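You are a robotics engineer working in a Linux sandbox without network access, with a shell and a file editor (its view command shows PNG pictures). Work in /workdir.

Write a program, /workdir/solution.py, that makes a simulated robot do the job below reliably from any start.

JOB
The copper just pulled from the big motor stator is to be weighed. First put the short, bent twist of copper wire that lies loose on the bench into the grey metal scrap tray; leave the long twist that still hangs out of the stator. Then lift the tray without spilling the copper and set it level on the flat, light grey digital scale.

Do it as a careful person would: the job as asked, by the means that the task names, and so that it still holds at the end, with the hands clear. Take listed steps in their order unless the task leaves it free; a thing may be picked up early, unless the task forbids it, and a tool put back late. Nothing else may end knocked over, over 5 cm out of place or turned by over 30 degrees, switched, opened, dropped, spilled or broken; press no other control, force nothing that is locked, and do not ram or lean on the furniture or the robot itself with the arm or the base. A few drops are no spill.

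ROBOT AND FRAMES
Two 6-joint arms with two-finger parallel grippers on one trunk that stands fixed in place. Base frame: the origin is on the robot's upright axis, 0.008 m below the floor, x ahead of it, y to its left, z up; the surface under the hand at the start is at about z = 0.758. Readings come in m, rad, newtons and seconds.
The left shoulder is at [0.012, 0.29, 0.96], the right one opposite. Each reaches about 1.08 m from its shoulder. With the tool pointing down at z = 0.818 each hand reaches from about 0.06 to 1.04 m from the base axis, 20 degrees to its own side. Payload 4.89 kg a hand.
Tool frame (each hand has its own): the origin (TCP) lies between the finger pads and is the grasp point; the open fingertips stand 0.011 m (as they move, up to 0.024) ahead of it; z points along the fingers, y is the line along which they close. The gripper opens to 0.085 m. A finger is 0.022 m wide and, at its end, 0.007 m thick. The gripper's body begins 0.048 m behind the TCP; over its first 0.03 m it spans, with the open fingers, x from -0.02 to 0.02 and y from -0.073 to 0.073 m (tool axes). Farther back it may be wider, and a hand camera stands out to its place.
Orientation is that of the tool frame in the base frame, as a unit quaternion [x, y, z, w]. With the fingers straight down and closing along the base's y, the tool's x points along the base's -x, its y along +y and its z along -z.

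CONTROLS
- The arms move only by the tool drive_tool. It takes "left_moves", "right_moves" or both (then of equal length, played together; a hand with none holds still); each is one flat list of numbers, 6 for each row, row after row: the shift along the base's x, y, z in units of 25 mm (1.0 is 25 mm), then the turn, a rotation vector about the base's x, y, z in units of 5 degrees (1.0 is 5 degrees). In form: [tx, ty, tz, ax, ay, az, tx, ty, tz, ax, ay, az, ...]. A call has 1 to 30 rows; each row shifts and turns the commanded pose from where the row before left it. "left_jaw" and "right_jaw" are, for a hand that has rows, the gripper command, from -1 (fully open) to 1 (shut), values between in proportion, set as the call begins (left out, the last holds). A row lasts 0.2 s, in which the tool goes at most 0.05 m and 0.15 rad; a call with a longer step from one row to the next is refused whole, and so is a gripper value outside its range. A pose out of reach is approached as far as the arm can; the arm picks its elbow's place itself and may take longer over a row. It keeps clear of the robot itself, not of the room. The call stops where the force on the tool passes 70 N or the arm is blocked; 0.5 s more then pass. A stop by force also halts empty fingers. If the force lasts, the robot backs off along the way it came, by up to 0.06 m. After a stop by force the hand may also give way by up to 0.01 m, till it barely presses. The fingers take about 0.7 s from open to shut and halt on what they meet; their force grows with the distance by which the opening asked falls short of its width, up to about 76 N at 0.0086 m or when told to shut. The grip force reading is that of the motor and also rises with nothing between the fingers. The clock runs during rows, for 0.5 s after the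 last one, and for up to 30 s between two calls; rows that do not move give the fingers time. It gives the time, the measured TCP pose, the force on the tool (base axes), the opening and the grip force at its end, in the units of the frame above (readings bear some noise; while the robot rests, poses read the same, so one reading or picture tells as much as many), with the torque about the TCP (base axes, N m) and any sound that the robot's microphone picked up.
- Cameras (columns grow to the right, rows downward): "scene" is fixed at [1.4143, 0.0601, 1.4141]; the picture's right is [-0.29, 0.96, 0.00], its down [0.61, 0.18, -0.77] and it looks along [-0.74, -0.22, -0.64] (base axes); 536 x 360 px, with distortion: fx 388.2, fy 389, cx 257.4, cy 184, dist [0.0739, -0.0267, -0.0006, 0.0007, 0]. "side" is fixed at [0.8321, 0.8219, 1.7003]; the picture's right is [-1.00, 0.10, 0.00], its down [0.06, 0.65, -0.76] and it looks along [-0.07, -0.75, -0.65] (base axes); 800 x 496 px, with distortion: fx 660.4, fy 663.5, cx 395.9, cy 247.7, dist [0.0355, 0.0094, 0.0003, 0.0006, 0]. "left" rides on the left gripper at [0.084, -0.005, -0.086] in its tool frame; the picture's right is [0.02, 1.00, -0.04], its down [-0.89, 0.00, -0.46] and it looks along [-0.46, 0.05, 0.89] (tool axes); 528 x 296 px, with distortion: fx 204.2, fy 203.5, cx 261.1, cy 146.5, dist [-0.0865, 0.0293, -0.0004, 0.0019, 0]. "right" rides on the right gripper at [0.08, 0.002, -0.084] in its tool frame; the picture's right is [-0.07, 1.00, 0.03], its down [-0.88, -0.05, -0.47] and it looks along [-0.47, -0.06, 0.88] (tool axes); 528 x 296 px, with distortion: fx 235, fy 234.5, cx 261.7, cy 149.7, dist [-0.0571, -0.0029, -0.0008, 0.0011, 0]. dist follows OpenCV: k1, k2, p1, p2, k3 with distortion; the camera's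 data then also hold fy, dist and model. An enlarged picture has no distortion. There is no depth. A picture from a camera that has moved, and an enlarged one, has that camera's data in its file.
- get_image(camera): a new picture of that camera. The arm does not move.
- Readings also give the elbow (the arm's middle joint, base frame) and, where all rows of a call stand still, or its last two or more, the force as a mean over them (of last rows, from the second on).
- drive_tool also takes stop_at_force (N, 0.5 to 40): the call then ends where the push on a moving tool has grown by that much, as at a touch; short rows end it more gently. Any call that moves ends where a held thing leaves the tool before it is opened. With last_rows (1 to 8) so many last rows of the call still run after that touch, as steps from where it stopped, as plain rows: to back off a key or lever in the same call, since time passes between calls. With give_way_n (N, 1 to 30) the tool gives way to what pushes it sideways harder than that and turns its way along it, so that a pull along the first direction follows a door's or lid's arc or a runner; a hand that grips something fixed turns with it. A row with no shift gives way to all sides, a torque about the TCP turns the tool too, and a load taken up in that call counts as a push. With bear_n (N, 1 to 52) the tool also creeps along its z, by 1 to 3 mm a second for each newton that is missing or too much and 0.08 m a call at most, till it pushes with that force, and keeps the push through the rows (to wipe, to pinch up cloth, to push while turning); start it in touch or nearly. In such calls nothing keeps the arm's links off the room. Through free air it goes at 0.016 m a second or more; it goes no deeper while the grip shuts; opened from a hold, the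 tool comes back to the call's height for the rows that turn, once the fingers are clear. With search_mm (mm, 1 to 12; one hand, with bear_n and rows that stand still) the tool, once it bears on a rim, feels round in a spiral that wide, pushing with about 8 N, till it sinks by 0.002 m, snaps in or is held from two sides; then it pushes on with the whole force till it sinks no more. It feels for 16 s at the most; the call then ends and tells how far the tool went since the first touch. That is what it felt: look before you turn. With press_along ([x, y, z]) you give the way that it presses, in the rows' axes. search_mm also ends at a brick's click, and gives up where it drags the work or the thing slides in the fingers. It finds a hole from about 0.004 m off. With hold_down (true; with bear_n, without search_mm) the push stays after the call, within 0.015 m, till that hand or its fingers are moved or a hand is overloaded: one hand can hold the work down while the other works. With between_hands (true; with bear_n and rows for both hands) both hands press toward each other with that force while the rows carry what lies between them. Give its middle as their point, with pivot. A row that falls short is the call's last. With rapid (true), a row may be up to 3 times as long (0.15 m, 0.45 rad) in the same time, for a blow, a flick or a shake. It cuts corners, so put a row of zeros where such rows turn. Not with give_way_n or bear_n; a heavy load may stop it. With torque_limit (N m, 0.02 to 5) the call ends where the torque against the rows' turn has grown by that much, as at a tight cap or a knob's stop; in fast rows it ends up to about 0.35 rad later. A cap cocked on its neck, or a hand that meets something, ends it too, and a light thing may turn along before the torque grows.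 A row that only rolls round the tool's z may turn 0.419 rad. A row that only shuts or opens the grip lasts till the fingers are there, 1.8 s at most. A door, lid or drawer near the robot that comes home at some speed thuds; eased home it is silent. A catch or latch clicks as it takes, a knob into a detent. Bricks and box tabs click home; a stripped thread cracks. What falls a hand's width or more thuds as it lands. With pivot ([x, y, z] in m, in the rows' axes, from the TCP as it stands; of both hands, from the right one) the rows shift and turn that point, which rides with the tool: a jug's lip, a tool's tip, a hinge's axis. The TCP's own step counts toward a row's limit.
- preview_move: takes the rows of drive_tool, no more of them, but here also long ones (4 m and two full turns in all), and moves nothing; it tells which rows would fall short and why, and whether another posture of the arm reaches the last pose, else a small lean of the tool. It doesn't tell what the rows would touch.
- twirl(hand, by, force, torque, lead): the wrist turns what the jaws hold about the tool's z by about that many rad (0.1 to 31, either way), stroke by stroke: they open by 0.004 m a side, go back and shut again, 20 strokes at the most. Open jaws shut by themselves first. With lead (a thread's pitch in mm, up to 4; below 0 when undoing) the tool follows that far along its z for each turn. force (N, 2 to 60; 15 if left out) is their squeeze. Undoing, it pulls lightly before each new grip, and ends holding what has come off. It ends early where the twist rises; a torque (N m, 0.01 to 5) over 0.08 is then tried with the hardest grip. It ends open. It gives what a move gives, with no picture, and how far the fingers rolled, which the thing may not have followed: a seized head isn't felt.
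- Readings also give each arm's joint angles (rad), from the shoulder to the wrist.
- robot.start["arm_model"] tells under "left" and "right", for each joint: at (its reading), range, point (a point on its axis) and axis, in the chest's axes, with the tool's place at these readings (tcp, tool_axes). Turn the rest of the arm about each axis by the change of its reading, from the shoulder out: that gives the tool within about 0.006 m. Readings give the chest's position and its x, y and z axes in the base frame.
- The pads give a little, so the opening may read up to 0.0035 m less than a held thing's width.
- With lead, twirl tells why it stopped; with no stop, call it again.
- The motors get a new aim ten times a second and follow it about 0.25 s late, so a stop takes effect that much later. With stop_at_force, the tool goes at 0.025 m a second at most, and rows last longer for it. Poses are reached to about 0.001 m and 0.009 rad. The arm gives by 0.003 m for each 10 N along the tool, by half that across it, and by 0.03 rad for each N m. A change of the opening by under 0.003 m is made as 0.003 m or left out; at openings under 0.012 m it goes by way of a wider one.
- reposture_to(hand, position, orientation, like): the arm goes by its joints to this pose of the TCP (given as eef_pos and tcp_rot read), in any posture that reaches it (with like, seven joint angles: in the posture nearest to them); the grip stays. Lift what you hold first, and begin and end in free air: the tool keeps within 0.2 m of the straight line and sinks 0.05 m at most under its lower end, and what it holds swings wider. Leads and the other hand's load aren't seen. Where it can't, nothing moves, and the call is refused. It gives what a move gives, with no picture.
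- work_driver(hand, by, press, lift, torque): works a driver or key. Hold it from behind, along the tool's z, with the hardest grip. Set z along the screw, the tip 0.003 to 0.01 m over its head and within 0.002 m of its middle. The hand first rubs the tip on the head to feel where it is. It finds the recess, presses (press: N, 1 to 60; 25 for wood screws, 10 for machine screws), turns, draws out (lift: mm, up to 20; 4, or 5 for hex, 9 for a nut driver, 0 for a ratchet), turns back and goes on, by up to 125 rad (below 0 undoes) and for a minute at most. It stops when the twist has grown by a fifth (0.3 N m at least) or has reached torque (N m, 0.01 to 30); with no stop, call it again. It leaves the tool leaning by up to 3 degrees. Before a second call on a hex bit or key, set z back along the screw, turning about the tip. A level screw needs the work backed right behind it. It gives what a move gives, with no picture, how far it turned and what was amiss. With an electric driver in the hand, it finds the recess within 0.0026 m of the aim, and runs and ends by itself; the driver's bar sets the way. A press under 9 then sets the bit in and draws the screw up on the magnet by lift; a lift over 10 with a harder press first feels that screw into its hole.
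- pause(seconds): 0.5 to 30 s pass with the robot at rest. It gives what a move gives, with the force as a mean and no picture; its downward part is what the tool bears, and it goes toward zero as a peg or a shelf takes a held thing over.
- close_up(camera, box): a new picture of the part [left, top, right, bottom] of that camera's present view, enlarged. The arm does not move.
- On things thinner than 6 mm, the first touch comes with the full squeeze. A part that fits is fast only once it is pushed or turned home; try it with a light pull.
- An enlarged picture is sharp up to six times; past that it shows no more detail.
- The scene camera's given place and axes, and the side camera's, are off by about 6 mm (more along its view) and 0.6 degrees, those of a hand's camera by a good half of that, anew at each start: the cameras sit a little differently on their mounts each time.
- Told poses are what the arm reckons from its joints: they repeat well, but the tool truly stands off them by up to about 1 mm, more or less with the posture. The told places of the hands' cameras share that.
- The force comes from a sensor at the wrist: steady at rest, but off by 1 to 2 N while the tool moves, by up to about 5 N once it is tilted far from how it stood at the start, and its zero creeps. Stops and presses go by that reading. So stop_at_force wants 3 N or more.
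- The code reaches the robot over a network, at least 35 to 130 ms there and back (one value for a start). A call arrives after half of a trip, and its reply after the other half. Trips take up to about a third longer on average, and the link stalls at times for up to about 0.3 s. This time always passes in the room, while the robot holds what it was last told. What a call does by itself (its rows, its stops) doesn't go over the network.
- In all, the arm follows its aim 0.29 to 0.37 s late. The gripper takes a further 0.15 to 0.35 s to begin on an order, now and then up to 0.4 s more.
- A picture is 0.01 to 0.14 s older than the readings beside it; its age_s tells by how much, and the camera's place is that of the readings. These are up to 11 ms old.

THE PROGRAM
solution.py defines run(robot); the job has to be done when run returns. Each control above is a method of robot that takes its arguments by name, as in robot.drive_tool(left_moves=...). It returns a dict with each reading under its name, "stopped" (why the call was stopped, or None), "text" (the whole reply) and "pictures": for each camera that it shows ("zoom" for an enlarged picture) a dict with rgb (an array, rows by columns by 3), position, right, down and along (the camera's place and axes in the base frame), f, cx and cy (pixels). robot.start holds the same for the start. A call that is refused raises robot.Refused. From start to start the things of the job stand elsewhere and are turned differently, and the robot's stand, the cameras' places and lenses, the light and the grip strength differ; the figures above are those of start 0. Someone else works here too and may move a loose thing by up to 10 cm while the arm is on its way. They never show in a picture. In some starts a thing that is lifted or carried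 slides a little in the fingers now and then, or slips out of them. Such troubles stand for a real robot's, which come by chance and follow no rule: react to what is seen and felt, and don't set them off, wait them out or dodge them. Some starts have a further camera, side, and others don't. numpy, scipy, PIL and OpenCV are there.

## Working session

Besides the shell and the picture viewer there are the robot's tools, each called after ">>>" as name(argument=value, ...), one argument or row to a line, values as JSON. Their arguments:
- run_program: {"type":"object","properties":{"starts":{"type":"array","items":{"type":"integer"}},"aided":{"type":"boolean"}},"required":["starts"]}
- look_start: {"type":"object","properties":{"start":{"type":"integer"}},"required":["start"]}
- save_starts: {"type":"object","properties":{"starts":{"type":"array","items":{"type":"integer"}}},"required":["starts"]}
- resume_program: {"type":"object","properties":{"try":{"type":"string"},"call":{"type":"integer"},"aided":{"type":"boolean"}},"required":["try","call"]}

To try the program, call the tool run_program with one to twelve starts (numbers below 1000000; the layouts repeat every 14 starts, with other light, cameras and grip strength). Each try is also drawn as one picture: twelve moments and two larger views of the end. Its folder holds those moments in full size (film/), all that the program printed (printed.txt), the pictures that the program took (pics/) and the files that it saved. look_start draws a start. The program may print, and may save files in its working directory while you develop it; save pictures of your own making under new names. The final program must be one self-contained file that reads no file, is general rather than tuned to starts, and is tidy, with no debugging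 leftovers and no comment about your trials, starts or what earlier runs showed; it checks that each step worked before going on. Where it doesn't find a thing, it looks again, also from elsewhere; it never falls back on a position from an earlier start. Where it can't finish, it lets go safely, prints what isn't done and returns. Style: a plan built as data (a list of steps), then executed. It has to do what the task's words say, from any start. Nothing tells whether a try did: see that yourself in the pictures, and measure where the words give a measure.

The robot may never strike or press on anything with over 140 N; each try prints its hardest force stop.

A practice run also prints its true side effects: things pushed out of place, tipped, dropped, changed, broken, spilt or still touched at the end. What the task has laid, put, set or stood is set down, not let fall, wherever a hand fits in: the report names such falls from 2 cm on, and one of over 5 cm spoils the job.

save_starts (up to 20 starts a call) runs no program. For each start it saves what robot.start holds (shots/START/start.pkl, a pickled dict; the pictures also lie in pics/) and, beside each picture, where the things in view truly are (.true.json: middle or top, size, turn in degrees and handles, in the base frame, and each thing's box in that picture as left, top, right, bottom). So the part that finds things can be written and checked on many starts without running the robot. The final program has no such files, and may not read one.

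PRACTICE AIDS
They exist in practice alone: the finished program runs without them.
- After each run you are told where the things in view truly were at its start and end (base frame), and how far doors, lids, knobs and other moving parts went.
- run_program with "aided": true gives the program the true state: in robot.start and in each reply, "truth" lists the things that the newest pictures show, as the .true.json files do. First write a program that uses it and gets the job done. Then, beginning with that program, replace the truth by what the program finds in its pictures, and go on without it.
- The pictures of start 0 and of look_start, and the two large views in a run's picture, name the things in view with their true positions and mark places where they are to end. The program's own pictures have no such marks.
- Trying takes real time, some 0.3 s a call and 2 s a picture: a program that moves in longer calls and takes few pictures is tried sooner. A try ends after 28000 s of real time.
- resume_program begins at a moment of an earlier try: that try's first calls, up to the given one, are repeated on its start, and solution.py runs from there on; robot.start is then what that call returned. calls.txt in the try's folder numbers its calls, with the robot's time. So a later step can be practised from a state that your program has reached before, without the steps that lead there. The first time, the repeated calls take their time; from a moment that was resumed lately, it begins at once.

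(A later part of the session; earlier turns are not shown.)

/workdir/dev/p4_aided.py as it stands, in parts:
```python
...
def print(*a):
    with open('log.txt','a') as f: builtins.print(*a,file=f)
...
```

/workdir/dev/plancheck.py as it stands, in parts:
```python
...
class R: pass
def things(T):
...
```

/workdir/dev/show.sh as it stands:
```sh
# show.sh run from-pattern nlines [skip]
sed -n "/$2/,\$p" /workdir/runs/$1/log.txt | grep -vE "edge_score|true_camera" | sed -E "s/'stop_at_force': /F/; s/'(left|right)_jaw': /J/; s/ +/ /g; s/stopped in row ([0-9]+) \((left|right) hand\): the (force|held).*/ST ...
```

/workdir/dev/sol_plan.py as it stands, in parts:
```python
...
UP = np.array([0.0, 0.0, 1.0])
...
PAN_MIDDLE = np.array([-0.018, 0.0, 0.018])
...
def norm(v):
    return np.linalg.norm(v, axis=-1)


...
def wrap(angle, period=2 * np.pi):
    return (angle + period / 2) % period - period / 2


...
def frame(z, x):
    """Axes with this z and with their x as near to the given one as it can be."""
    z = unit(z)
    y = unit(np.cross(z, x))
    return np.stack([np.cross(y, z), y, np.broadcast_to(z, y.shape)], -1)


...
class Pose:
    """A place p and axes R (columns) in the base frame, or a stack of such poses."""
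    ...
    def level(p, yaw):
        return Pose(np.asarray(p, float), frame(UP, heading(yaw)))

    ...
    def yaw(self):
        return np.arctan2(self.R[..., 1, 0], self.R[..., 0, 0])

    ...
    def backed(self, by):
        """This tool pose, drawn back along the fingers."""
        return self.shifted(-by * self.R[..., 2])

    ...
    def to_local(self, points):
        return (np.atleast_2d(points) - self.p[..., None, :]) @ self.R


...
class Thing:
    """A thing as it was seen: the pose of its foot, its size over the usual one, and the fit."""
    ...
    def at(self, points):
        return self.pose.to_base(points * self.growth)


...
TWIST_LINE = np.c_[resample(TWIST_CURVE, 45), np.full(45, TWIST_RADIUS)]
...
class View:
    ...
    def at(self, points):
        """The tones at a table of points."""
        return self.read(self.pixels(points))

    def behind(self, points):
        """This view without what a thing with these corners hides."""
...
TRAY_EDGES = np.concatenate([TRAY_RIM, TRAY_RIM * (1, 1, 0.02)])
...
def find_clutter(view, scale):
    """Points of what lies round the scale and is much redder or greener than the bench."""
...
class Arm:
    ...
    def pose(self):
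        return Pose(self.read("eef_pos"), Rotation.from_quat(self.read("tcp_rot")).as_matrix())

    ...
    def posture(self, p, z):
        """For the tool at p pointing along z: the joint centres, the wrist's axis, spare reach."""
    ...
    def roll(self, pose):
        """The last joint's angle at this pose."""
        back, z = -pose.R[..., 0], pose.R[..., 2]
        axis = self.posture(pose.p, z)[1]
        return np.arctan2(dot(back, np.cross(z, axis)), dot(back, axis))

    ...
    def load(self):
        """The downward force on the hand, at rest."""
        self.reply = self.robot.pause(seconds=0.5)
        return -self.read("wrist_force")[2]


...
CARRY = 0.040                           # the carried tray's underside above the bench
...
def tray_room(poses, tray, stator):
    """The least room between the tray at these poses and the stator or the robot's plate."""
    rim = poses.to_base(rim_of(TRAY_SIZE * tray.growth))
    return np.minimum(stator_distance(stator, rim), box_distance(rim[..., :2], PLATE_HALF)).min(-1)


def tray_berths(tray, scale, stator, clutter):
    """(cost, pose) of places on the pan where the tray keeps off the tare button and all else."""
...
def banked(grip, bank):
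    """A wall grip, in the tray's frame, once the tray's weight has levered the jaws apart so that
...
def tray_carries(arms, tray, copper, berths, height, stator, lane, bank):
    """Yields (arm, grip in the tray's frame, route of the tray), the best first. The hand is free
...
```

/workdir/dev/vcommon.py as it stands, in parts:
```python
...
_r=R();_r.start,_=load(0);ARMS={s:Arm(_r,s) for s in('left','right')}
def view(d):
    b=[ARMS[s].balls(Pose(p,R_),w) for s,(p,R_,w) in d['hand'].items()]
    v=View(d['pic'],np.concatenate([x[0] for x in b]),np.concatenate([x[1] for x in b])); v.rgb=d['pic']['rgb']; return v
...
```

View /workdir/runs/025_start8088/film.png

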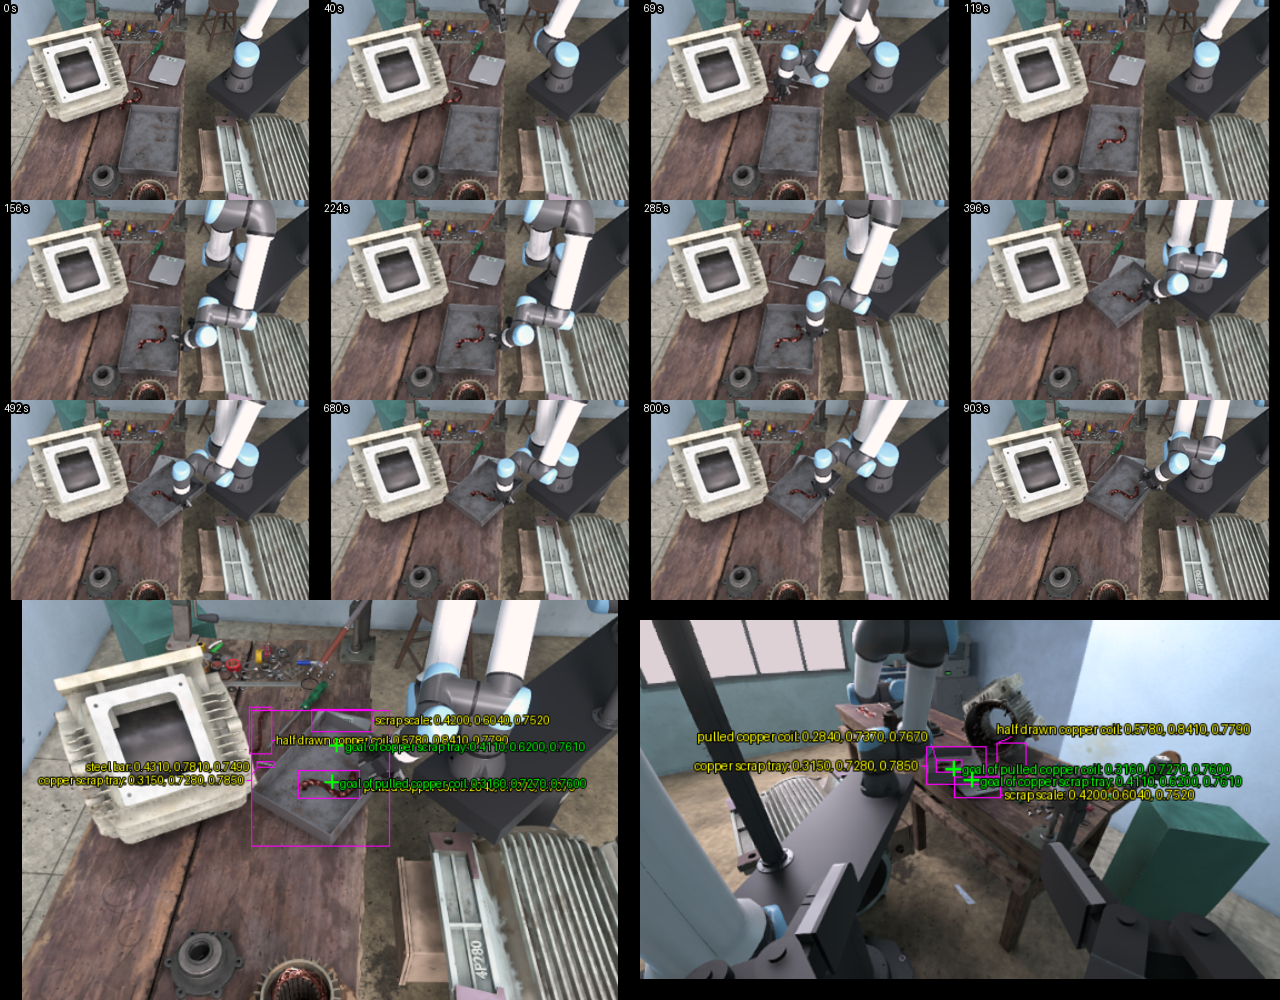

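```bash
cd /workdir; grep -nE "^ *(244|249|255|259)\b" runs/026_start8088/calls.txt | cut -c1-600; cd dev; time python3 pc2.py; cat vcommon.py | head -50
```

```text
244:244 397.2 s drive_tool
249:249 401.6 s drive_tool
255:255 408.7 s drive_tool
259:259 418.5 s drive_tool
0 | l lean6 off32 turn-53 room34 v76 lever344 0.2s | l lean6 off32 turn-53 room34 v76 lever321 0.2s | l lean6 off32 turn-53 room34 v76 lever298 0.2s
1 | r lean0 off32 turn-66 room25 v59 lever295 0.2s | r lean0 off32 turn-66 room25 v59 lever251 0.2s | r lean0 off32 turn-66 room25 v59 lever193 0.2s
2 | r lean0 off32 turn-57 room30 v64 lever304 0.2s | r lean0 off32 turn-57 room30 v64 lever251 0.2s | r lean0 off32 turn-57 room30 v64 lever192 0.2s
3 | r lean0 off39 turn-65 room23 v66 lever308 0.2s | r lean0 off39 turn-65 room23 v66 lever245 0.2s | r lean0 off39 turn-65 room23 v66 lever194 0.1s
4 | l lean0 off32 turn-60 room30 v61 lever335 0.2s | l lean0 off32 turn-60 room30 v61 lever311 0.2s | l lean0 off32 turn-60 room30 v61 lever289 0.2s
5 | r lean12 off32 turn-59 room32 v66 lever290 0.1s | r lean12 off32 turn-59 room32 v66 lever240 0.1s | r lean12 off32 turn-59 room32 v66 lever179 0.1s
6 | l lean0 off32 turn-54 room36 v73 lever339 0.2s | l lean0 off32 turn-54 room36 v73 lever316 0.2s | l lean0 off32 turn-54 room36 v73 lever293 0.2s
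7 | l lean6 off32 turn-56 room33 v65 lever323 0.2s | l lean6 off32 turn-56 room33 v65 lever300 0.2s | l lean6 off32 turn-56 room33 v65 lever277 0.2s
8 | r lean0 off32 turn-47 room37 v77 lever311 0.2s | r lean0 off32 turn-47 room37 v77 lever253 0.1s | r lean0 off32 turn-47 room37 v77 lever200 0.1s
9 | l lean0 off32 turn-48 room39 v77 lever340 0.2s | l lean0 off32 turn-48 room39 v77 lever317 0.2s | l lean0 off32 turn-48 room39 v77 lever295 0.2s
10 | l lean12 off32 turn-73 room27 v67 lever335 0.7s | l lean12 off32 turn-68 room30 v67 lever327 0.6s | l lean6 off32 turn-68 room30 v67 lever304 0.3s
11 | l lean12 off32 turn-69 room30 v62 lever334 0.2s | l lean12 off32 turn-69 room30 v62 lever310 0.2s | l lean12 off32 turn-69 room30 v62 lever287 0.2s
12 | l lean0 off32 turn-51 room33 v73 lever341 0.2s | l lean0 off32 turn-51 room33 v73 lever318 0.2s | l lean0 off32 turn-51 room33 v73 lever296 0.2s
13 | l lean0 off32 turn-66 room28 v64 lever345 0.2s | l lean0 off32 turn-66 room28 v64 lever321 0.2s | l lean0 off32 turn-66 room28 v64 lever298 0.2s
import sys,time,pickle,glob,os
sys.path.insert(0,'/workdir/dev')
src=''.join(open('/workdir/dev/'+f).read() for f in('p0_head.py','p1_vision.py','p2_arm.py','p3_plan.py'))
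open('/workdir/dev/sol_plan.py','w').write(src)
from plancheck import *
from common import sheet
def sets(pat='runs/0*_start*/data.pkl'):
    for f in sorted(glob.glob('/workdir/'+pat)):
        yield f.split('/')[-2],pickle.load(open(f,'rb'))
_r=R();_r.start,_=load(0);ARMS={s:Arm(_r,s) for s in('left','right')}
def view(d):
    b=[ARMS[s].balls(Pose(p,R_),w) for s,(p,R_,w) in d['hand'].items()]
    v=View(d['pic'],np.concatenate([x[0] for x in b]),np.concatenate([x[1] for x in b])); v.rgb=d['pic']['rgb']; return v
def draw(v,loops):
    im=v.rgb.copy(); im[np.isnan(v.tones[...,0])]//=2; im[np.isnan(v.tones[...,0]),2]+=60
    for pts,c in loops:
        for q in v.pixels(pts): cv2.circle(im,tuple(int(round(x*16)) for x in np.clip(q,-99,2000)),12,c,-1,cv2.LINE_AA,4)
    return im
def err(a,b,per=np.pi): return '%s %.1f t%.1f g%.3f s%.2f'%(((a.pose.p-b.pose.p)*1000).round().astype(int),np.degrees(wrap(a.pose.yaw-b.pose.yaw,per)),np.degrees(a.pose.tilt),a.growth[0],a.score)
real	0m10.502s
user	0m9.206s
sys	0m0.563s
```

```bash
cd /workdir; for r in runs/025_*; do echo $r $(ls $r | tr '\n' ' '); done; sh dev/show.sh 026_start4243 "STEP grip the tray" 140 | grep -vE "find_box|find_twist|clutter" | cut -c1-130
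```

```text
runs/025_start212 calls.txt film film.png pics printed.txt solution.py
runs/025_start213 calls.txt film film.png pics printed.txt solution.py
runs/025_start271828 calls.txt film film.png pics printed.txt solution.py
runs/025_start31415 calls.txt film film.png pics printed.txt solution.py
runs/025_start4243 calls.txt film film.png pics printed.txt solution.py
runs/025_start5001 calls.txt film film.png pics printed.txt solution.py
runs/025_start77002 calls.txt film film.png pics printed.txt solution.py
runs/025_start8088 calls.txt film film.png pics printed.txt solution.py
runs/025_start9013 calls.txt film film.png pics printed.txt solution.py
runs/025_start999001 calls.txt film film.png pics printed.txt solution.py
STEP grip the tray's wall
 68 t118 29 {} [0.8505 -0.0393 0.8635] lean0 w 0.0852 0.0 [0.4 -0.1 0.0] 
 69 t120 3 {J0.15} [0.8504 -0.0391 0.8637] lean0 w 0.0356 0.0 [0.4 -0.2 0.1] 
 fit_thing [ 0.9344 -0.132 0.755 ] y41.3 t0.1 s0.70 ERR [ 0. -1. 0.] tt 0 low 0.754
 73 t122 1 {} [0.8511 -0.0386 0.8475] lean0 w 0.0356 0.1 [0.1 -0.4 0.0] 
 74 t124 6 {F6.0} [0.8512 -0.0387 0.8171] lean0 w 0.0356 0.0 [0.6 -0.1 0.0] 
 75 t126 3 {J0.53} [0.8512 -0.0387 0.8171] lean0 w 0.0196 0.0 [0.4 -0.2 -0.2] 
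 76 t131 27 {F4.0} [0.8511 -0.0387 0.7816] lean0 w 0.0196 0.0 [0.2 0.0 0.9] STOP21 force
 77 t132 1 {} [0.8511 -0.0389 0.7825] lean0 w 0.0196 0.0 [-0.1 0.1 -0.2] 
 78 pause [-0.1 -0.2 0.0] [0.01 -0.02 0.02] 0.0196 0.1
 79 t135 3 {J1.0} [0.8508 -0.0385 0.7825] lean0 w 0.0028 24.4 [-1.2 2.0 -0.1] 
 80 pause [-1.9 1.1 -0.1] [0.29 -0.16 0.02] 0.0028 24.1
STEP lift the tray level
 81 t137 3 {F20} [0.8507 -0.0392 0.7862] lean0 w 0.0028 23.9 [-1.0 0.1 -6.6] 
 82 t138 2 {F20} [0.8504 -0.0386 0.7852] lean3 w 0.0048 26.4 [-0.6 -0.4 -10.1] 
 83 t140 2 {F20} [0.8501 -0.0384 0.7853] lean8 w 0.008 27.2 [-4.2 1.4 -9.9] 
 84 t141 2 {F20} [0.8498 -0.0381 0.7857] lean13 w 0.0124 24.9 [-4.2 1.5 -10.6] 
 85 t142 2 {F20} [0.8495 -0.0381 0.7858] lean18 w 0.0164 23.0 [-3.7 1.8 -10.6] 
 86 t143 2 {F20} [0.8492 -0.0376 0.7871] lean22 w 0.0204 23.9 [-5.8 2.2 -10.5] 
 87 t144 2 {F20} [0.8493 -0.0379 0.7879] lean27 w 0.0232 24.3 [-2.1 1.1 -12.0] 
 88 t146 2 {F20} [0.8493 -0.0372 0.7888] lean32 w 0.0264 24.8 [-0.2 0.8 -11.7] 
 89 t147 2 {F20} [0.849 -0.0371 0.7891] lean37 w 0.0276 25.5 [0.4 1.0 -11.9] 
 90 t149 3 {F20} [0.8484 -0.0361 0.8011] lean36 w 0.0276 25.5 [0.0 1.2 -11.5] 
 fit_thing [ 0.935 -0.1332 0.7786] y41.3 t3.5 s0.68 ERR [ 1. -1. 1.] tt 4 low 0.769
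 94 t152 5 {F20} [0.8492 -0.0362 0.825] lean32 w 0.0272 24.3 [-0.3 0.6 -11.7] 
 fit_thing [ 0.9345 -0.132 0.7953] y41.3 t0.5 s0.72 ERR [ 0. -1. 1.] tt 0 low 0.794
 98 pause [0.0 0.8 -12.3] [0.95 0.96 -0.02] 0.0272 25.3
STEP carry it over the scale
 99 t157 6 {F6} [0.8085 -0.0521 0.8258] lean32 w 0.0276 25.4 [0.7 1.2 -11.5] 
 100 pause [0.5 1.0 -11.0] [1.12 1.0 -0.03] 0.0276 25.0
 fit_thing [ 0.8845 -0.1547 0.7941] y35.9 t0.4 s0.72 ERR [ 1. -1. 1.] tt 0 low 0.792
 104 t162 6 {F6} [0.7635 -0.0824 0.8256] lean32 w 0.0276 25.2 [-0.2 0.9 -10.9] 
 105 pause [0.2 0.6 -11.1] [1.2 0.9 0.0] 0.0276 25.2
 fit_thing [ 0.8369 -0.1871 0.7946] y34.6 t0.3 s0.73 ERR [ 1. -0. 0.] tt 0 low 0.793
 109 t168 6 {F6} [0.7211 -0.1123 0.8265] lean33 w 0.0296 27.7 [0.4 0.8 -10.4] STOP6 force
 110 pause [0.2 1.4 -10.7] [0.78 0.83 -0.01] 0.0292 27.8
 fit_thing [ 0.7927 -0.2131 0.7712] y35.0 t7.3 s0.77 ERR [ 1. -1. 1.] tt 7 low 0.754
SETBACK carry it over the scale the tray has slipped in the fingers
 114 pause [0.1 1.5 -10.3] [0.82 0.76 -0.03] 0.0292 28.2
 115 t175 17 {F11.3} [0.7212 -0.1117 0.7963] lean32 w 0.0224 27.5 [0.5 0.7 -7.4] STOP14 force
 116 t177 3 {J0.0} [0.7219 -0.1127 0.7963] lean32 w 0.042 0.0 [-0.2 1.0 0.5] 
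 117 t180 11 {} [0.7214 -0.1127 0.9147] lean32 w 0.042 0.0 [0.5 0.5 -0.2] 
STEP find the tray
 119 t182 10 {} [0.7883 -0.2593 1.1015] lean13 w 0.042 0.1 [0.9 0.0 -0.8] 
 120 t184 3 {J-1.0} [0.7883 -0.2592 1.1018] lean13 w 0.0852 0.1 [0.3 -0.6 -0.2] 
 fit_thing [ 0.7961 -0.218 0.7553] y35.0 t0.3 s0.75 ERR [ 0. -1. 1.] tt 0 low 0.754
 fit_thing [ 0.7961 -0.218 0.7553] y35.0 t0.3 s0.75 ERR [ 0. -1. 1.] tt 0 low 0.754
 fit_thing [ 0.7939 -0.2183 0.7577] y35.2 t1.1 s0.65 ERR [-2. -2. 3.] tt 0 low 0.754
STEP find the scale
 126 t193 13 {} [0.5975 -0.4633 1.0703] lean20 w 0.0852 0.0 [0.6 -0.4 -0.1] 
 fit_thing [ 0.553 -0.4289 0.7548] y29.8 t0.0 s0.90 
STEP grip the tray's wall
 129 t199 19 {} [0.7242 -0.1162 0.8628] lean1 w 0.0852 0.1 [0.6 0.3 0.2] 
 130 t201 3 {J0.15} [0.7242 -0.1164 0.8633] lean0 w 0.0356 0.0 [0.5 -0.2 0.4] 
 fit_thing [ 0.7962 -0.218 0.7554] y34.9 t0.3 s0.78 ERR [ 0. -1. 1.] tt 0 low 0.754
 134 t203 1 {} [0.7243 -0.1164 0.8476] lean0 w 0.0356 0.0 [0.2 0.2 0.6] 
 135 t205 6 {F6.0} [0.724 -0.1157 0.8169] lean0 w 0.0356 0.1 [0.7 -0.2 0.8] 
 136 t207 3 {J0.53} [0.7241 -0.1158 0.8169] lean0 w 0.0196 0.0 [0.1 0.2 0.5] 
 137 t211 27 {F4.0} [0.7243 -0.1161 0.7817] lean0 w 0.0196 0.0 [0.7 0.3 1.1] STOP21 force
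 138 t212 1 {} [0.724 -0.1159 0.7824] lean0 w 0.0196 0.1 [0.3 -0.2 0.7] 
 139 pause [0.3 0.0 1.1] [-0.02 0.06 0.02] 0.0196 0.0
 140 t215 3 {J1.0} [0.7239 -0.1157 0.7825] lean0 w 0.0028 24.1 [0.3 -0.1 0.8] 
 141 pause [0.5 0.1 0.7] [0.01 0.05 0.07] 0.0028 23.3
STEP lift the tray level
 142 t218 3 {F20} [0.7238 -0.1159 0.7858] lean0 w 0.0028 24.2 [1.5 0.3 -6.8] 
 143 t219 2 {F20} [0.7234 -0.1158 0.7857] lean3 w 0.0048 26.0 [0.6 -0.1 -9.4] 
 144 t220 2 {F20} [0.7236 -0.1156 0.7859] lean8 w 0.0084 27.3 [-0.4 -0.4 -10.1] 
 145 t221 2 {F20} [0.7235 -0.115 0.7859] lean13 w 0.0124 25.1 [0.1 0.3 -10.1] 
 146 t222 2 {F20} [0.7237 -0.115 0.7867] lean18 w 0.0168 23.9 [-0.1 0.2 -10.7] 
 147 t224 2 {F20} [0.7236 -0.1146 0.7864] lean23 w 0.0204 24.4 [0.4 0.4 -10.5] 
 148 t225 2 {F20} [0.7233 -0.1142 0.7876] lean27 w 0.0204 24.1 [0.1 0.7 -11.1] 
 149 t226 3 {F20} [0.723 -0.1135 0.8005] lean25 w 0.0204 24.4 [0.6 0.5 -10.9] 
 fit_thing [ 0.7972 -0.2186 0.7755] y34.8 t1.8 s0.78 ERR [ 1. -1. 1.] tt 2 low 0.77
 153 t229 5 {F20} [0.7223 -0.1142 0.8229] lean24 w 0.0204 23.7 [0.5 0.7 -11.1] 
 fit_thing [ 0.7964 -0.2186 0.7956] y34.8 t1.0 s0.76 ERR [ 0. -0. 0.] tt 1 low 0.793
 157 pause [0.1 0.8 -11.5] [1.11 0.86 -0.02] 0.0204 24.1
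STEP carry it over the scale
 158 t235 6 {F6} [0.6707 -0.1395 0.8249] lean23 w 0.0204 23.6 [0.5 0.9 -10.8] 
 159 pause [0.3 0.2 -10.9] [1.19 0.96 0.0] 0.0204 24.1
 fit_thing [ 0.7453 -0.2424 0.795 ] y35.2 t0.2 s0.79 ERR [ 0. -0. 1.] tt 0 low 0.794
 163 t240 6 {F6} [0.6263 -0.1729 0.8249] lean23 w 0.0204 24.1 [0.6 0.6 -11.0] 
 164 pause [-0.1 0.8 -10.9] [1.14 0.86 0.0] 0.0204 24.4
 fit_thing [ 0.6984 -0.2774 0.7947] y34.0 t0.3 s0.79 ERR [ 0. -1. 1.] tt 0 low 0.793
 168 t245 5 {F6} [0.5957 -0.1971 0.8244] lean23 w 0.0204 24.0 [-0.2 0.8 -10.7] 
 169 pause [0.0 1.0 -11.2] [1.17 0.7 -0.01] 0.0204 23.9
 fit_thing [ 0.6548 -0.3098 0.7949] y27.1 t0.2 s0.79 ERR [-0. 0. 1.] tt 0 low 0.792
 173 t250 7 {F6} [0.6033 -0.2228 0.8243] lean23 w 0.0204 24.2 [0.2 1.2 -10.1] 
 174 pause [-0.1 1.3 -10.4] [1.35 0.1 0.02] 0.0204 24.0
 fit_thing [ 0.613 -0.3501 0.7962] y4.2 t0.3 s0.79 ERR [0. 0. 2.] tt 0 low 0.794
 178 t256 10 {F6} [0.6221 -0.2692 0.823] lean24 w 0.0204 23.5 [-0.4 0.9 -10.3] 
 179 pause [-0.2 1.1 -10.2] [1.25 -0.66 0.07] 0.0204 24.6
 fit_thing [ 0.5698 -0.3849 0.7945] y-25.0 t0.3 s0.81 ERR [1. 0. 1.] tt 0 low 0.792
STEP set it down
 183 t259 1 {F20} [0.6222 -0.2699 0.8229] lean24 w 0.0208 24.2 [0.0 1.2 -10.3] 
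 184 t264 25 {F7.56} [0.6226 -0.2693 0.8022] lean24 w 0.0204 24.1 [0.4 0.3 -7.5] STOP19 force
 185 t266 3 {J0.05} [0.6221 -0.2695 0.8022] lean23 w 0.0404 0.0 [0.0 0.6 1.7] 
 186 t270 11 {} [0.622 -0.2693 0.9143] lean23 w 0.0404 0.0 [0.3 0.8 1.2] 
STEP see it level on the scale
 188 t273 11 {} [0.5899 -0.4387 1.0992] lean20 w 0.0404 0.0 [0.5 -0.8 -0.3] 
 189 t275 3 {J-1.0} [0.59 -0.4386 1.0992] lean20 w 0.0852 0.2 [0.1 -0.8 -0.3] 
 fit_thing [ 0.5672 -0.4125 0.7536] y154.3 t2.7 s0.45 ERR [ -1. -27. -19.] tt 0 low 0.772
 fit_thing [ 0.5694 -0.3856 0.7735] y155.1 t0.2 s0.81 ERR [ 0. -1. 1.] tt 0 low 0.772
 fit_thing [ 0.5694 -0.3856 0.7735] y155.1 t0.2 s0.80 ERR [ 0. -1. 1.] tt 0 low 0.772
STEP take the hand away
 195 t283 11 {} [0.419 -0.3574 1.2292] lean18 w 0.0852 0.0 [0.9 -0.8 -0.9] 
STATORERR [15. 4.] -6 bench err 1
CAMERR [array([0. 0.]) array([0.003  0.0055])]
END bench 0.7547712217317083 stator [ 0.8211 -0.4998 0.75 ] y154.6 t0.0 s0.21 scale [ 0.553 -0.4289 0.7548] y-150.2 t0.0 g0.999 s0
```

```bash
cd /workdir/dev; cat plancheck.py | head -24; cat > pc5.py <<'E'
from vcommon import *
import sol_plan
D=pickle.load(open('/workdir/runs/026_start8088/data.pkl','rb'))
orig=sol_plan.wall_grips
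for n in (68,194,288,373):
    d=[d for d in D if d['n']<=n][-1]
    T=d['T']; arms=list(ARMS.values())
    tray,scale,twist,stator,z=things(T)
    stator=Thing(Pose.level([0.4922,0.8742,0.75],np.radians(-112)),np.ones(3),1); z=0.7437
    if n==68: lane=Pose(scale.pose.p,frame(UP,scale.pose.p-tray.pose.p))
    cu=Thing(tray.pose@Pose.level((0,-.01,.003),1.),np.ones(3),1).at(TWIST_LINE)
    ds=[d for d in D if d['n']<=n and d['tag']=='find the scale'][-1]
    clutter=find_clutter(view(ds).behind(tray.at(TRAY_EDGES)),scale)
    B=tray_berths(tray,scale,stator,clutter); print(n,tray.pose.p,np.degrees(tray.pose.yaw),len(clutter),[(int(np.degrees(b.yaw).round()),round(c,3)) for c,b in B[::2]])
    for ml in (0,6,12,18,24):
        def wg(t,c):
            a,b=orig(t,c); k=np.abs(np.degrees(np.pi-b.tilt)-ml)<1; return a[k],b[k]
        sol_plan.wall_grips=wg; out='  %d'%ml
        for b in (0.75,0.65,0.4):
            o=next(tray_carries(arms,tray,cu,B,z+CARRY,stator,lane,b),None)
            if o:
                a,g,route=o; out+=' | %s x%.0f flip%.0f off%.0f turn%.0f room%.0f'%(a.side[0],1000*g.p[0],g.R[0,0],1000*norm((scale.pose.to_local(route.p[-1])-PAN_MIDDLE)[0,:2]),np.degrees(wrap(route.yaw[-1]-route.yaw[0])),1000*tray_room(route,tray,stator)[3:].min())
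            else: out+=' | NONE'
        print(out)
E
python3 pc5.py
```

```text
import sys,time; sys.path.insert(0,'/workdir/dev')
from common import load
from sol_plan import *
np.set_printoptions(precision=3,suppress=True)
class R: pass
def things(T):
    t=T['copper scrap tray'];z=t['foot_top_z'][0]
    tray=Thing(Pose.level(np.r_[t['centre'][:2],z],np.radians(t['yaw'])),np.ones(3),1)
    t=T['scrap scale pan#top'];y=np.radians(t['yaw']-90)
    scale=Thing(Pose.level(np.r_[t['top'][:2],z]+0.018*heading(y),y),np.ones(3),1)
    t=T['pulled copper coil'];c=np.r_[t['centre'][:2],z];best=None
    for a in np.radians(np.arange(0,360,1.)):
        for m in(1,-1):
            th=Thing(Pose.level(c,a),np.array([1,m,1.]),1);e=norm(th.at(TWIST_LINE)[None,:,:2]-np.array(t['corners'])[:,None,:2]).min(1).sum()
            if best is None or e<best[0]:best=(e,th)
    return tray,scale,best[1],Thing(tray.pose@Pose.level([0.3196,0.2097,0],np.radians(-61)),np.ones(3),1),z
if __name__=='__main__':
  for n in range(14):
    r=R();r.start,T=load(n);arms=[Arm(r,s) for s in('left','right')]
    tray,scale,twist,stator,z=things(T)
    out='%d tray %s '%(n,tray.pose.p[:2])
    for a in arms:
        g=twist_grips(a,twist,tray,stator)
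        if g:
68 [0.123 0.979 0.743] -47.0 242 [(25, np.float64(0.051)), (30, np.float64(0.045)), (35, np.float64(0.041)), (40, np.float64(0.036)), (45, np.float64(0.034)), (50, np.float64(0.032)), (55, np.float64(0.032)), (60, np.float64(0.032)), (65, np.float64(0.034)), (70, np.float64(0.036)), (75, np.float64(0.039)), (80, np.float64(0.04)), (85, np.float64(0.045)), (90, np.float64(0.048))]
  0 | NONE | NONE | l x-40 flip1 off32 turn-78 room25
  6 | l x-33 flip1 off32 turn-73 room29 | l x-33 flip1 off32 turn-78 room25 | l x-23 flip1 off32 turn-78 room25
  12 | l x-5 flip1 off32 turn-73 room29 | l x-5 flip1 off32 turn-73 room29 | l x-5 flip1 off32 turn-73 room29
  18 | l x-8 flip1 off32 turn-73 room29 | l x-8 flip1 off32 turn-73 room29 | l x-8 flip1 off32 turn-73 room29
  24 | l x-10 flip1 off32 turn-73 room29 | l x-10 flip1 off32 turn-73 room29 | l x-10 flip1 off32 turn-73 room29
194 [0.152 0.995 0.743] -46.0 273 [(25, np.float64(0.051)), (30, np.float64(0.045)), (35, np.float64(0.041)), (40, np.float64(0.036)), (45, np.float64(0.034)), (50, np.float64(0.032)), (55, np.float64(0.032)), (60, np.float64(0.033)), (65, np.float64(0.034)), (70, np.float64(0.035)), (75, np.float64(0.039)), (80, np.float64(0.04)), (85, np.float64(0.045)), (90, np.float64(0.048))]
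  0 | l x-0 flip1 off36 turn-94 room9 | l x-0 flip1 off36 turn-94 room9 | l x-0 flip1 off36 turn-94 room9
  6 | l x2 flip1 off36 turn-94 room9 | l x2 flip1 off36 turn-94 room9 | l x2 flip1 off36 turn-94 room9
  12 | l x-5 flip1 off32 turn-74 room30 | l x-5 flip1 off32 turn-79 room25 | l x-5 flip1 off35 turn-64 room32
  18 | l x-8 flip1 off35 turn-64 room32 | l x-8 flip1 off35 turn-64 room32 | l x-8 flip1 off35 turn-64 room32
  24 | l x-10 flip1 off35 turn-64 room32 | l x-10 flip1 off35 turn-64 room32 | l x-10 flip1 off35 turn-64 room32
288 [0.241 0.766 0.743] -61.0 299 [(25, np.float64(0.051)), (30, np.float64(0.045)), (35, np.float64(0.041)), (40, np.float64(0.036)), (45, np.float64(0.034)), (50, np.float64(0.032)), (55, np.float64(0.032)), (60, np.float64(0.033)), (65, np.float64(0.034)), (70, np.float64(0.036)), (75, np.float64(0.039)), (80, np.float64(0.04)), (85, np.float64(0.045)), (90, np.float64(0.048))]
  0 | NONE | NONE | NONE
  6 | l x-43 flip1 off32 turn-59 room27 | l x-43 flip1 off32 turn-59 room27 | l x-33 flip1 off32 turn-59 room27
  12 | l x-15 flip1 off32 turn-59 room27 | l x-15 flip1 off32 turn-59 room27 | l x-5 flip1 off32 turn-59 room27
  18 | l x-8 flip1 off34 turn-54 room31 | l x-8 flip1 off34 turn-54 room31 | l x-8 flip1 off34 turn-54 room31
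  24 | l x-10 flip1 off34 turn-54 room31 | l x-10 flip1 off34 turn-54 room31 | l x-10 flip1 off34 turn-54 room31
373 [0.264 0.763 0.743] -65.0 265 [(25, np.float64(0.051)), (30, np.float64(0.045)), (35, np.float64(0.041)), (40, np.float64(0.036)), (45, np.float64(0.034)), (50, np.float64(0.032)), (55, np.float64(0.032)), (60, np.float64(0.032)), (65, np.float64(0.034)), (70, np.float64(0.035)), (75, np.float64(0.039)), (80, np.float64(0.04)), (85, np.float64(0.045)), (90, np.float64(0.048))]
  0 | NONE | NONE | NONE
  6 | l x-33 flip1 off32 turn-55 room28 | l x-33 flip1 off32 turn-55 room28 | l x-23 flip1 off32 turn-55 room28
  12 | l x-5 flip1 off32 turn-55 room28 | l x-5 flip1 off32 turn-55 room28 | l x-5 flip1 off32 turn-55 room28
  18 | l x-8 flip1 off35 turn-45 room31 | l x-8 flip1 off35 turn-45 room31 | l x-8 flip1 off35 turn-45 room31
  24 | l x-10 flip1 off35 turn-45 room31 | l x-10 flip1 off35 turn-45 room31 | l x-10 flip1 off35 turn-45 room31
```

```bash
cd /workdir/dev; sed -n "1,/STEP grip the tray/p" ../runs/026_start8088/log.txt | grep -E "STEP|fit_thing|find_twist|find_stator|clutter" | tail -32 | cut -c1-120
```

```text
STEP raise the hands
STEP survey the bench
STEP find the stator
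      find_stator [0.4884 0.8751 0.75  ] y-110.0 t0.0 g1.000 s0.37 
      find_stator [0.4884 0.8751 0.75  ] y-110.0 t0.0 g1.000 s0.30 
      find_stator [0.4897 0.8713 0.75  ] y-110.9 t0.0 g1.000 s0.24 
STEP find the tray
      fit_thing [0.1252 0.9759 0.75  ] y132.8 t0.0 g1.000 s0.90  ERR [ 2. -3.  6.] truetilt 0 low 0.743
STEP find the loose twist
      find_twist [0.3869 0.8835 0.75  ] y88.0 t0.0 g1.000 s0.88 
STEP grip the twist
      find_twist [0.3849 0.8795 0.75  ] y92.5 t0.0 g1.000 s0.82 
STEP bring it over the tray
STEP lay it in the tray
STEP true the hand's camera
      fit_thing [0.1252 0.9826 0.7437] y132.6 t0.0 g1.001 s0.91  ERR [2. 4. 0.] truetilt 0 low 0.743
      fit_thing [0.1209 0.9769 0.7437] y132.7 t0.0 g1.001 s0.91  ERR [-2. -2.  0.] truetilt 0 low 0.743
STEP see the twist in the tray
      fit_thing [0.1231 0.9793 0.7437] y132.7 t0.0 g1.001 s0.90  ERR [0. 0. 0.] truetilt 0 low 0.743
      find_twist [0.1201 0.9693 0.7467] y72.0 t0.0 g1.000 s0.92 
STEP find the scale
      fit_thing [0.4198 0.6044 0.7437] y120.1 t0.0 g1.001 s0.90 
      find_clutter n=271 
STEP grip the tray's wall
```

```bash
cd /workdir/dev; cat > pc6.py <<'E'
from vcommon import *
import sol_plan
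D=pickle.load(open('/workdir/runs/026_start8088/data.pkl','rb'))
orig=sol_plan.wall_grips
th=lambda p,y:Thing(Pose.level(p,np.radians(y)),np.ones(3),1)
arms=list(ARMS.values());z=.7437
tray=th([0.1231,0.9793,z],132.7);scale=th([0.4198,0.6044,z],-59.9);stator=th([0.4897,0.8713,.75],-110.9);cu=th([0.1201,0.9693,0.7467],72).at(TWIST_LINE)
ds=[d for d in D if d['n']<=68 and d['tag']=='find the scale'][-1]
clutter=find_clutter(view(ds).behind(tray.at(TRAY_EDGES)),scale)
lane=Pose(scale.pose.p,frame(UP,scale.pose.p-tray.pose.p))
B=tray_berths(tray,scale,stator,clutter)
for ml in (0,6,12,18,24):
    def wg(t,c):
        a,b=orig(t,c); k=np.abs(np.degrees(np.pi-b.tilt)-ml)<1; return a[k],b[k]
    sol_plan.wall_grips=wg; out='  %d'%ml
    for b in (0.75,0.65,0.4):
        o=next(tray_carries(arms,tray,cu,B,z+CARRY,stator,lane,b),None)
        if o:
            a,g,route=o; out+=' | %s x%.0f flip%.0f off%.0f turn%.0f room%.0f spare%.0f/%.0f roll%.2f'%(a.side[0],1000*g.p[0],g.R[0,0],1000*norm((scale.pose.to_local(route.p[-1])-PAN_MIDDLE)[0,:2]),np.degrees(wrap(route.yaw[-1]-route.yaw[0])),1000*tray_room(route,tray,stator)[3:].min(),*[1000*a.posture((route@banked(g,q)).p,(route@banked(g,q)).R[...,2])[2].min() for q in(0,b)],np.abs(a.roll(route@banked(g,b))).max())
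        else: out+=' | NONE'
    print(out)
print(arms[0].roll_limit)
for ml in (-12,0,12):
  c,G=orig(tray,cu); 
  for i in np.flatnonzero((np.abs(np.degrees(np.arcsin(G.R[:,0,2]))-ml)<1)&(c<0.1*np.radians(ml)**2+.001)):
    w=route@banked(G[i],.75); w0=route@G[i]
    print(ml,G.p[i],G.R[i,0,0].round(), 'spare',(1000*a.posture(w.p,w.R[...,2])[2]).round(),'roll',a.roll(w)[[0,-1]],a.roll(w0)[[0,-1]],'lane',lane.to_local(w.backed(0.2).p)[:,0].max().round(3))
E
python3 pc6.py
```

```text
  0 | NONE | NONE | NONE
  6 | l x41 flip-1 off34 turn-88 room23 spare71/7 roll0.91 | l x31 flip-1 off36 turn-93 room22 spare67/3 roll0.89 | l x21 flip-1 off34 turn-88 room23 spare53/1 roll0.68
  12 | l x4 flip-1 off36 turn-93 room22 spare66/6 roll0.98 | l x4 flip-1 off36 turn-93 room22 spare66/5 roll0.91 | l x4 flip-1 off34 turn-88 room23 spare62/12 roll0.69
  18 | l x6 flip-1 off34 turn-88 room23 spare89/34 roll0.93 | l x6 flip-1 off34 turn-88 room23 spare89/33 roll0.86 | l x6 flip-1 off32 turn-73 room27 spare64/7 roll0.53
  24 | l x9 flip-1 off32 turn-73 room27 spare90/26 roll0.83 | l x9 flip-1 off32 turn-73 room27 spare90/26 roll0.74 | l x9 flip-1 off32 turn-73 room27 spare90/39 roll0.52
2.93433
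-12 [ 0.004 -0.125  0.029] -1.0 spare [ 52.  87. 114. 134. 149. 161. 172. 182. 192. 200. 209. 219. 231. 239.
 248. 261. 279.] roll [-1.063 -0.868] [-0.711 -0.358] lane 0.18
-12 [0.004 0.125 0.029] -1.0 spare [133. 159. 176. 162. 134. 106.  78.  49.  20. -10. -34. -48. -38.   9.
  73. 135. 197.] roll [0.187 0.85 ] [-0.35   0.218] lane -0.258
-12 [ 0.004 -0.125  0.029] 1.0 spare [ 52.  87. 114. 134. 149. 161. 172. 182. 192. 200. 209. 219. 231. 239.
 248. 261. 279.] roll [2.078 2.274] [2.43  2.784] lane 0.18
-12 [0.004 0.125 0.029] 1.0 spare [133. 159. 176. 162. 134. 106.  78.  49.  20. -10. -34. -48. -38.   9.
  73. 135. 197.] roll [-2.954 -2.292] [ 2.791 -2.923] lane -0.258
0 [-0.001 -0.125  0.027] -1.0 spare [ 82. 119. 146. 164. 177. 187. 196. 205. 212. 218. 224. 234. 247. 260.
 275. 295. 279.] roll [-1.074 -0.855] [-0.779 -0.411] lane 0.2
0 [-0.001  0.125  0.027] -1.0 spare [ 118.  124.  126.   96.   67.   38.    9.  -21.  -52.  -85. -115. -135.
 -122.  -65.    4.   71.  136.] roll [0.01  0.872] [-0.4    0.261] lane -0.212
0 [-0.001 -0.125  0.027] 1.0 spare [ 82. 119. 146. 164. 177. 187. 196. 205. 212. 218. 224. 234. 247. 260.
 275. 295. 279.] roll [2.068 2.286] [2.362 2.731] lane 0.2
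0 [-0.001  0.125  0.027] 1.0 spare [ 118.  124.  126.   96.   67.   38.    9.  -21.  -52.  -85. -115. -135.
 -122.  -65.    4.   71.  136.] roll [-3.132 -2.27 ] [ 2.741 -2.881] lane -0.212
12 [-0.006 -0.125  0.029] -1.0 spare [115. 155. 182. 198. 210. 217. 224. 230. 235. 238. 243. 252. 266. 284.
 269. 219. 174.] roll [-1.072 -0.825] [-0.831 -0.458] lane 0.215
12 [-0.006  0.125  0.029] -1.0 spare [  96.   89.   66.   34.    4.  -27.  -59.  -93. -131. -194. -204. -204.
 -199. -162.  -67.    5.   74.] roll [-0.197  0.904] [-0.444  0.308] lane -0.165
12 [-0.006 -0.125  0.029] 1.0 spare [115. 155. 182. 198. 210. 217. 224. 230. 235. 238. 243. 252. 266. 284.
 269. 219. 174.] roll [2.07  2.317] [2.31  2.683] lane 0.215
12 [-0.006  0.125  0.029] 1.0 spare [  96.   89.   66.   34.    4.  -27.  -59.  -93. -131. -194. -204. -204.
 -199. -162.  -67.    5.   74.] roll [ 2.945 -2.238] [ 2.697 -2.833] lane -0.165
```

```bash
cd /workdir/dev; cat > pc7.py <<'E'
from vcommon import *
D=pickle.load(open('/workdir/runs/026_start8088/data.pkl','rb'))
a=ARMS['left']; print(a.base,a.offset,a.upper,a.fore,a.wrist,a.hand); print(_r.start['arm_model']['left']['range'] if 0 else '')
seen=set()
for d in D:
    if 225<d['n']<262 or 400<d['n']<430:
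        p,R_,w=d['hand']['left']
        if tuple(p) in seen: continue
        seen.add(tuple(p))
        ch,ax,sp=a.posture(p,R_[:,2]); wr=ch[-1]-a.base; span=ch[3]-a.base
        print(d['n'],p,R_[:,2],'spare %.3f'%sp,'wristflat %.3f'%norm(wr[:2]),'span flat %.3f len %.3f'%(norm(span[:2]),norm(span)),'span z %.3f'%span[2], 'roll %.2f'%a.roll(Pose(p,R_)))
import common
print(common.load(0)[0]['arm_model']['left']['range'])
E
python3 pc7.py
```

```text
[0.06 0.42 0.96] -0.13397052 0.42508744982650337 0.39199698978436043 0.10002832000000003 0.24198967999999998

226 [0.052 0.91  0.816] [ 0.595  0.291 -0.749] spare 0.150 wristflat 0.446 span flat 0.327 len 0.331 span z 0.055 roll 0.02
231 [0.032 0.866 0.815] [ 0.64   0.145 -0.755] spare 0.216 wristflat 0.449 span flat 0.336 len 0.345 span z 0.076 roll 0.38
236 [0.054 0.808 0.815] [ 0.625  0.147 -0.767] spare 0.150 wristflat 0.386 span flat 0.270 len 0.282 span z 0.080 roll 0.41
241 [0.088 0.759 0.816] [ 0.623  0.155 -0.767] spare 0.085 wristflat 0.325 span flat 0.205 len 0.221 span z 0.082 roll 0.45
246 [0.128 0.71  0.815] [ 0.604  0.181 -0.776] spare 0.010 wristflat 0.259 span flat 0.130 len 0.154 span z 0.083 roll 0.44
251 [0.129 0.708 0.815] [ 0.604  0.181 -0.776] spare 0.007 wristflat 0.257 span flat 0.127 len 0.152 span z 0.083 roll 0.44
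261 [0.315 0.766 1.132] [-0.193 -0.29  -0.937] spare 0.214 wristflat 0.514 span flat 0.402 len 0.591 span z 0.433 roll 0.14
401 [0.142 0.715 0.803] [ 0.67   0.026 -0.741] spare 0.061 wristflat 0.300 span flat 0.181 len 0.196 span z 0.073 roll 0.51
403 [0.142 0.716 0.815] [ 0.643  0.07  -0.762] spare 0.046 wristflat 0.289 span flat 0.166 len 0.186 span z 0.084 roll 0.49
409 [0.153 0.682 0.812] [ 0.628  0.065 -0.775] spare 0.006 wristflat 0.254 span flat 0.126 len 0.153 span z 0.086 roll 0.53
414 [0.185 0.686 0.817] [ 0.607 -0.104 -0.788] spare 0.051 wristflat 0.292 span flat 0.171 len 0.195 span z 0.094 roll 0.57
419 [0.231 0.704 0.817] [ 0.549 -0.279 -0.788] spare 0.119 wristflat 0.354 span flat 0.239 len 0.257 span z 0.095 roll 0.59
424 [0.277 0.705 0.817] [ 0.442 -0.424 -0.79 ] spare 0.174 wristflat 0.404 span flat 0.294 len 0.310 span z 0.098 roll 0.65
[[-2.96706, 2.96706], [-1.65806, 1.95477], [0.0, 0.0], [0.03491, 2.86234], [-1.15192, 4.76475], [-2.96706, 2.96706], [-3.05433, 3.05433]]
```

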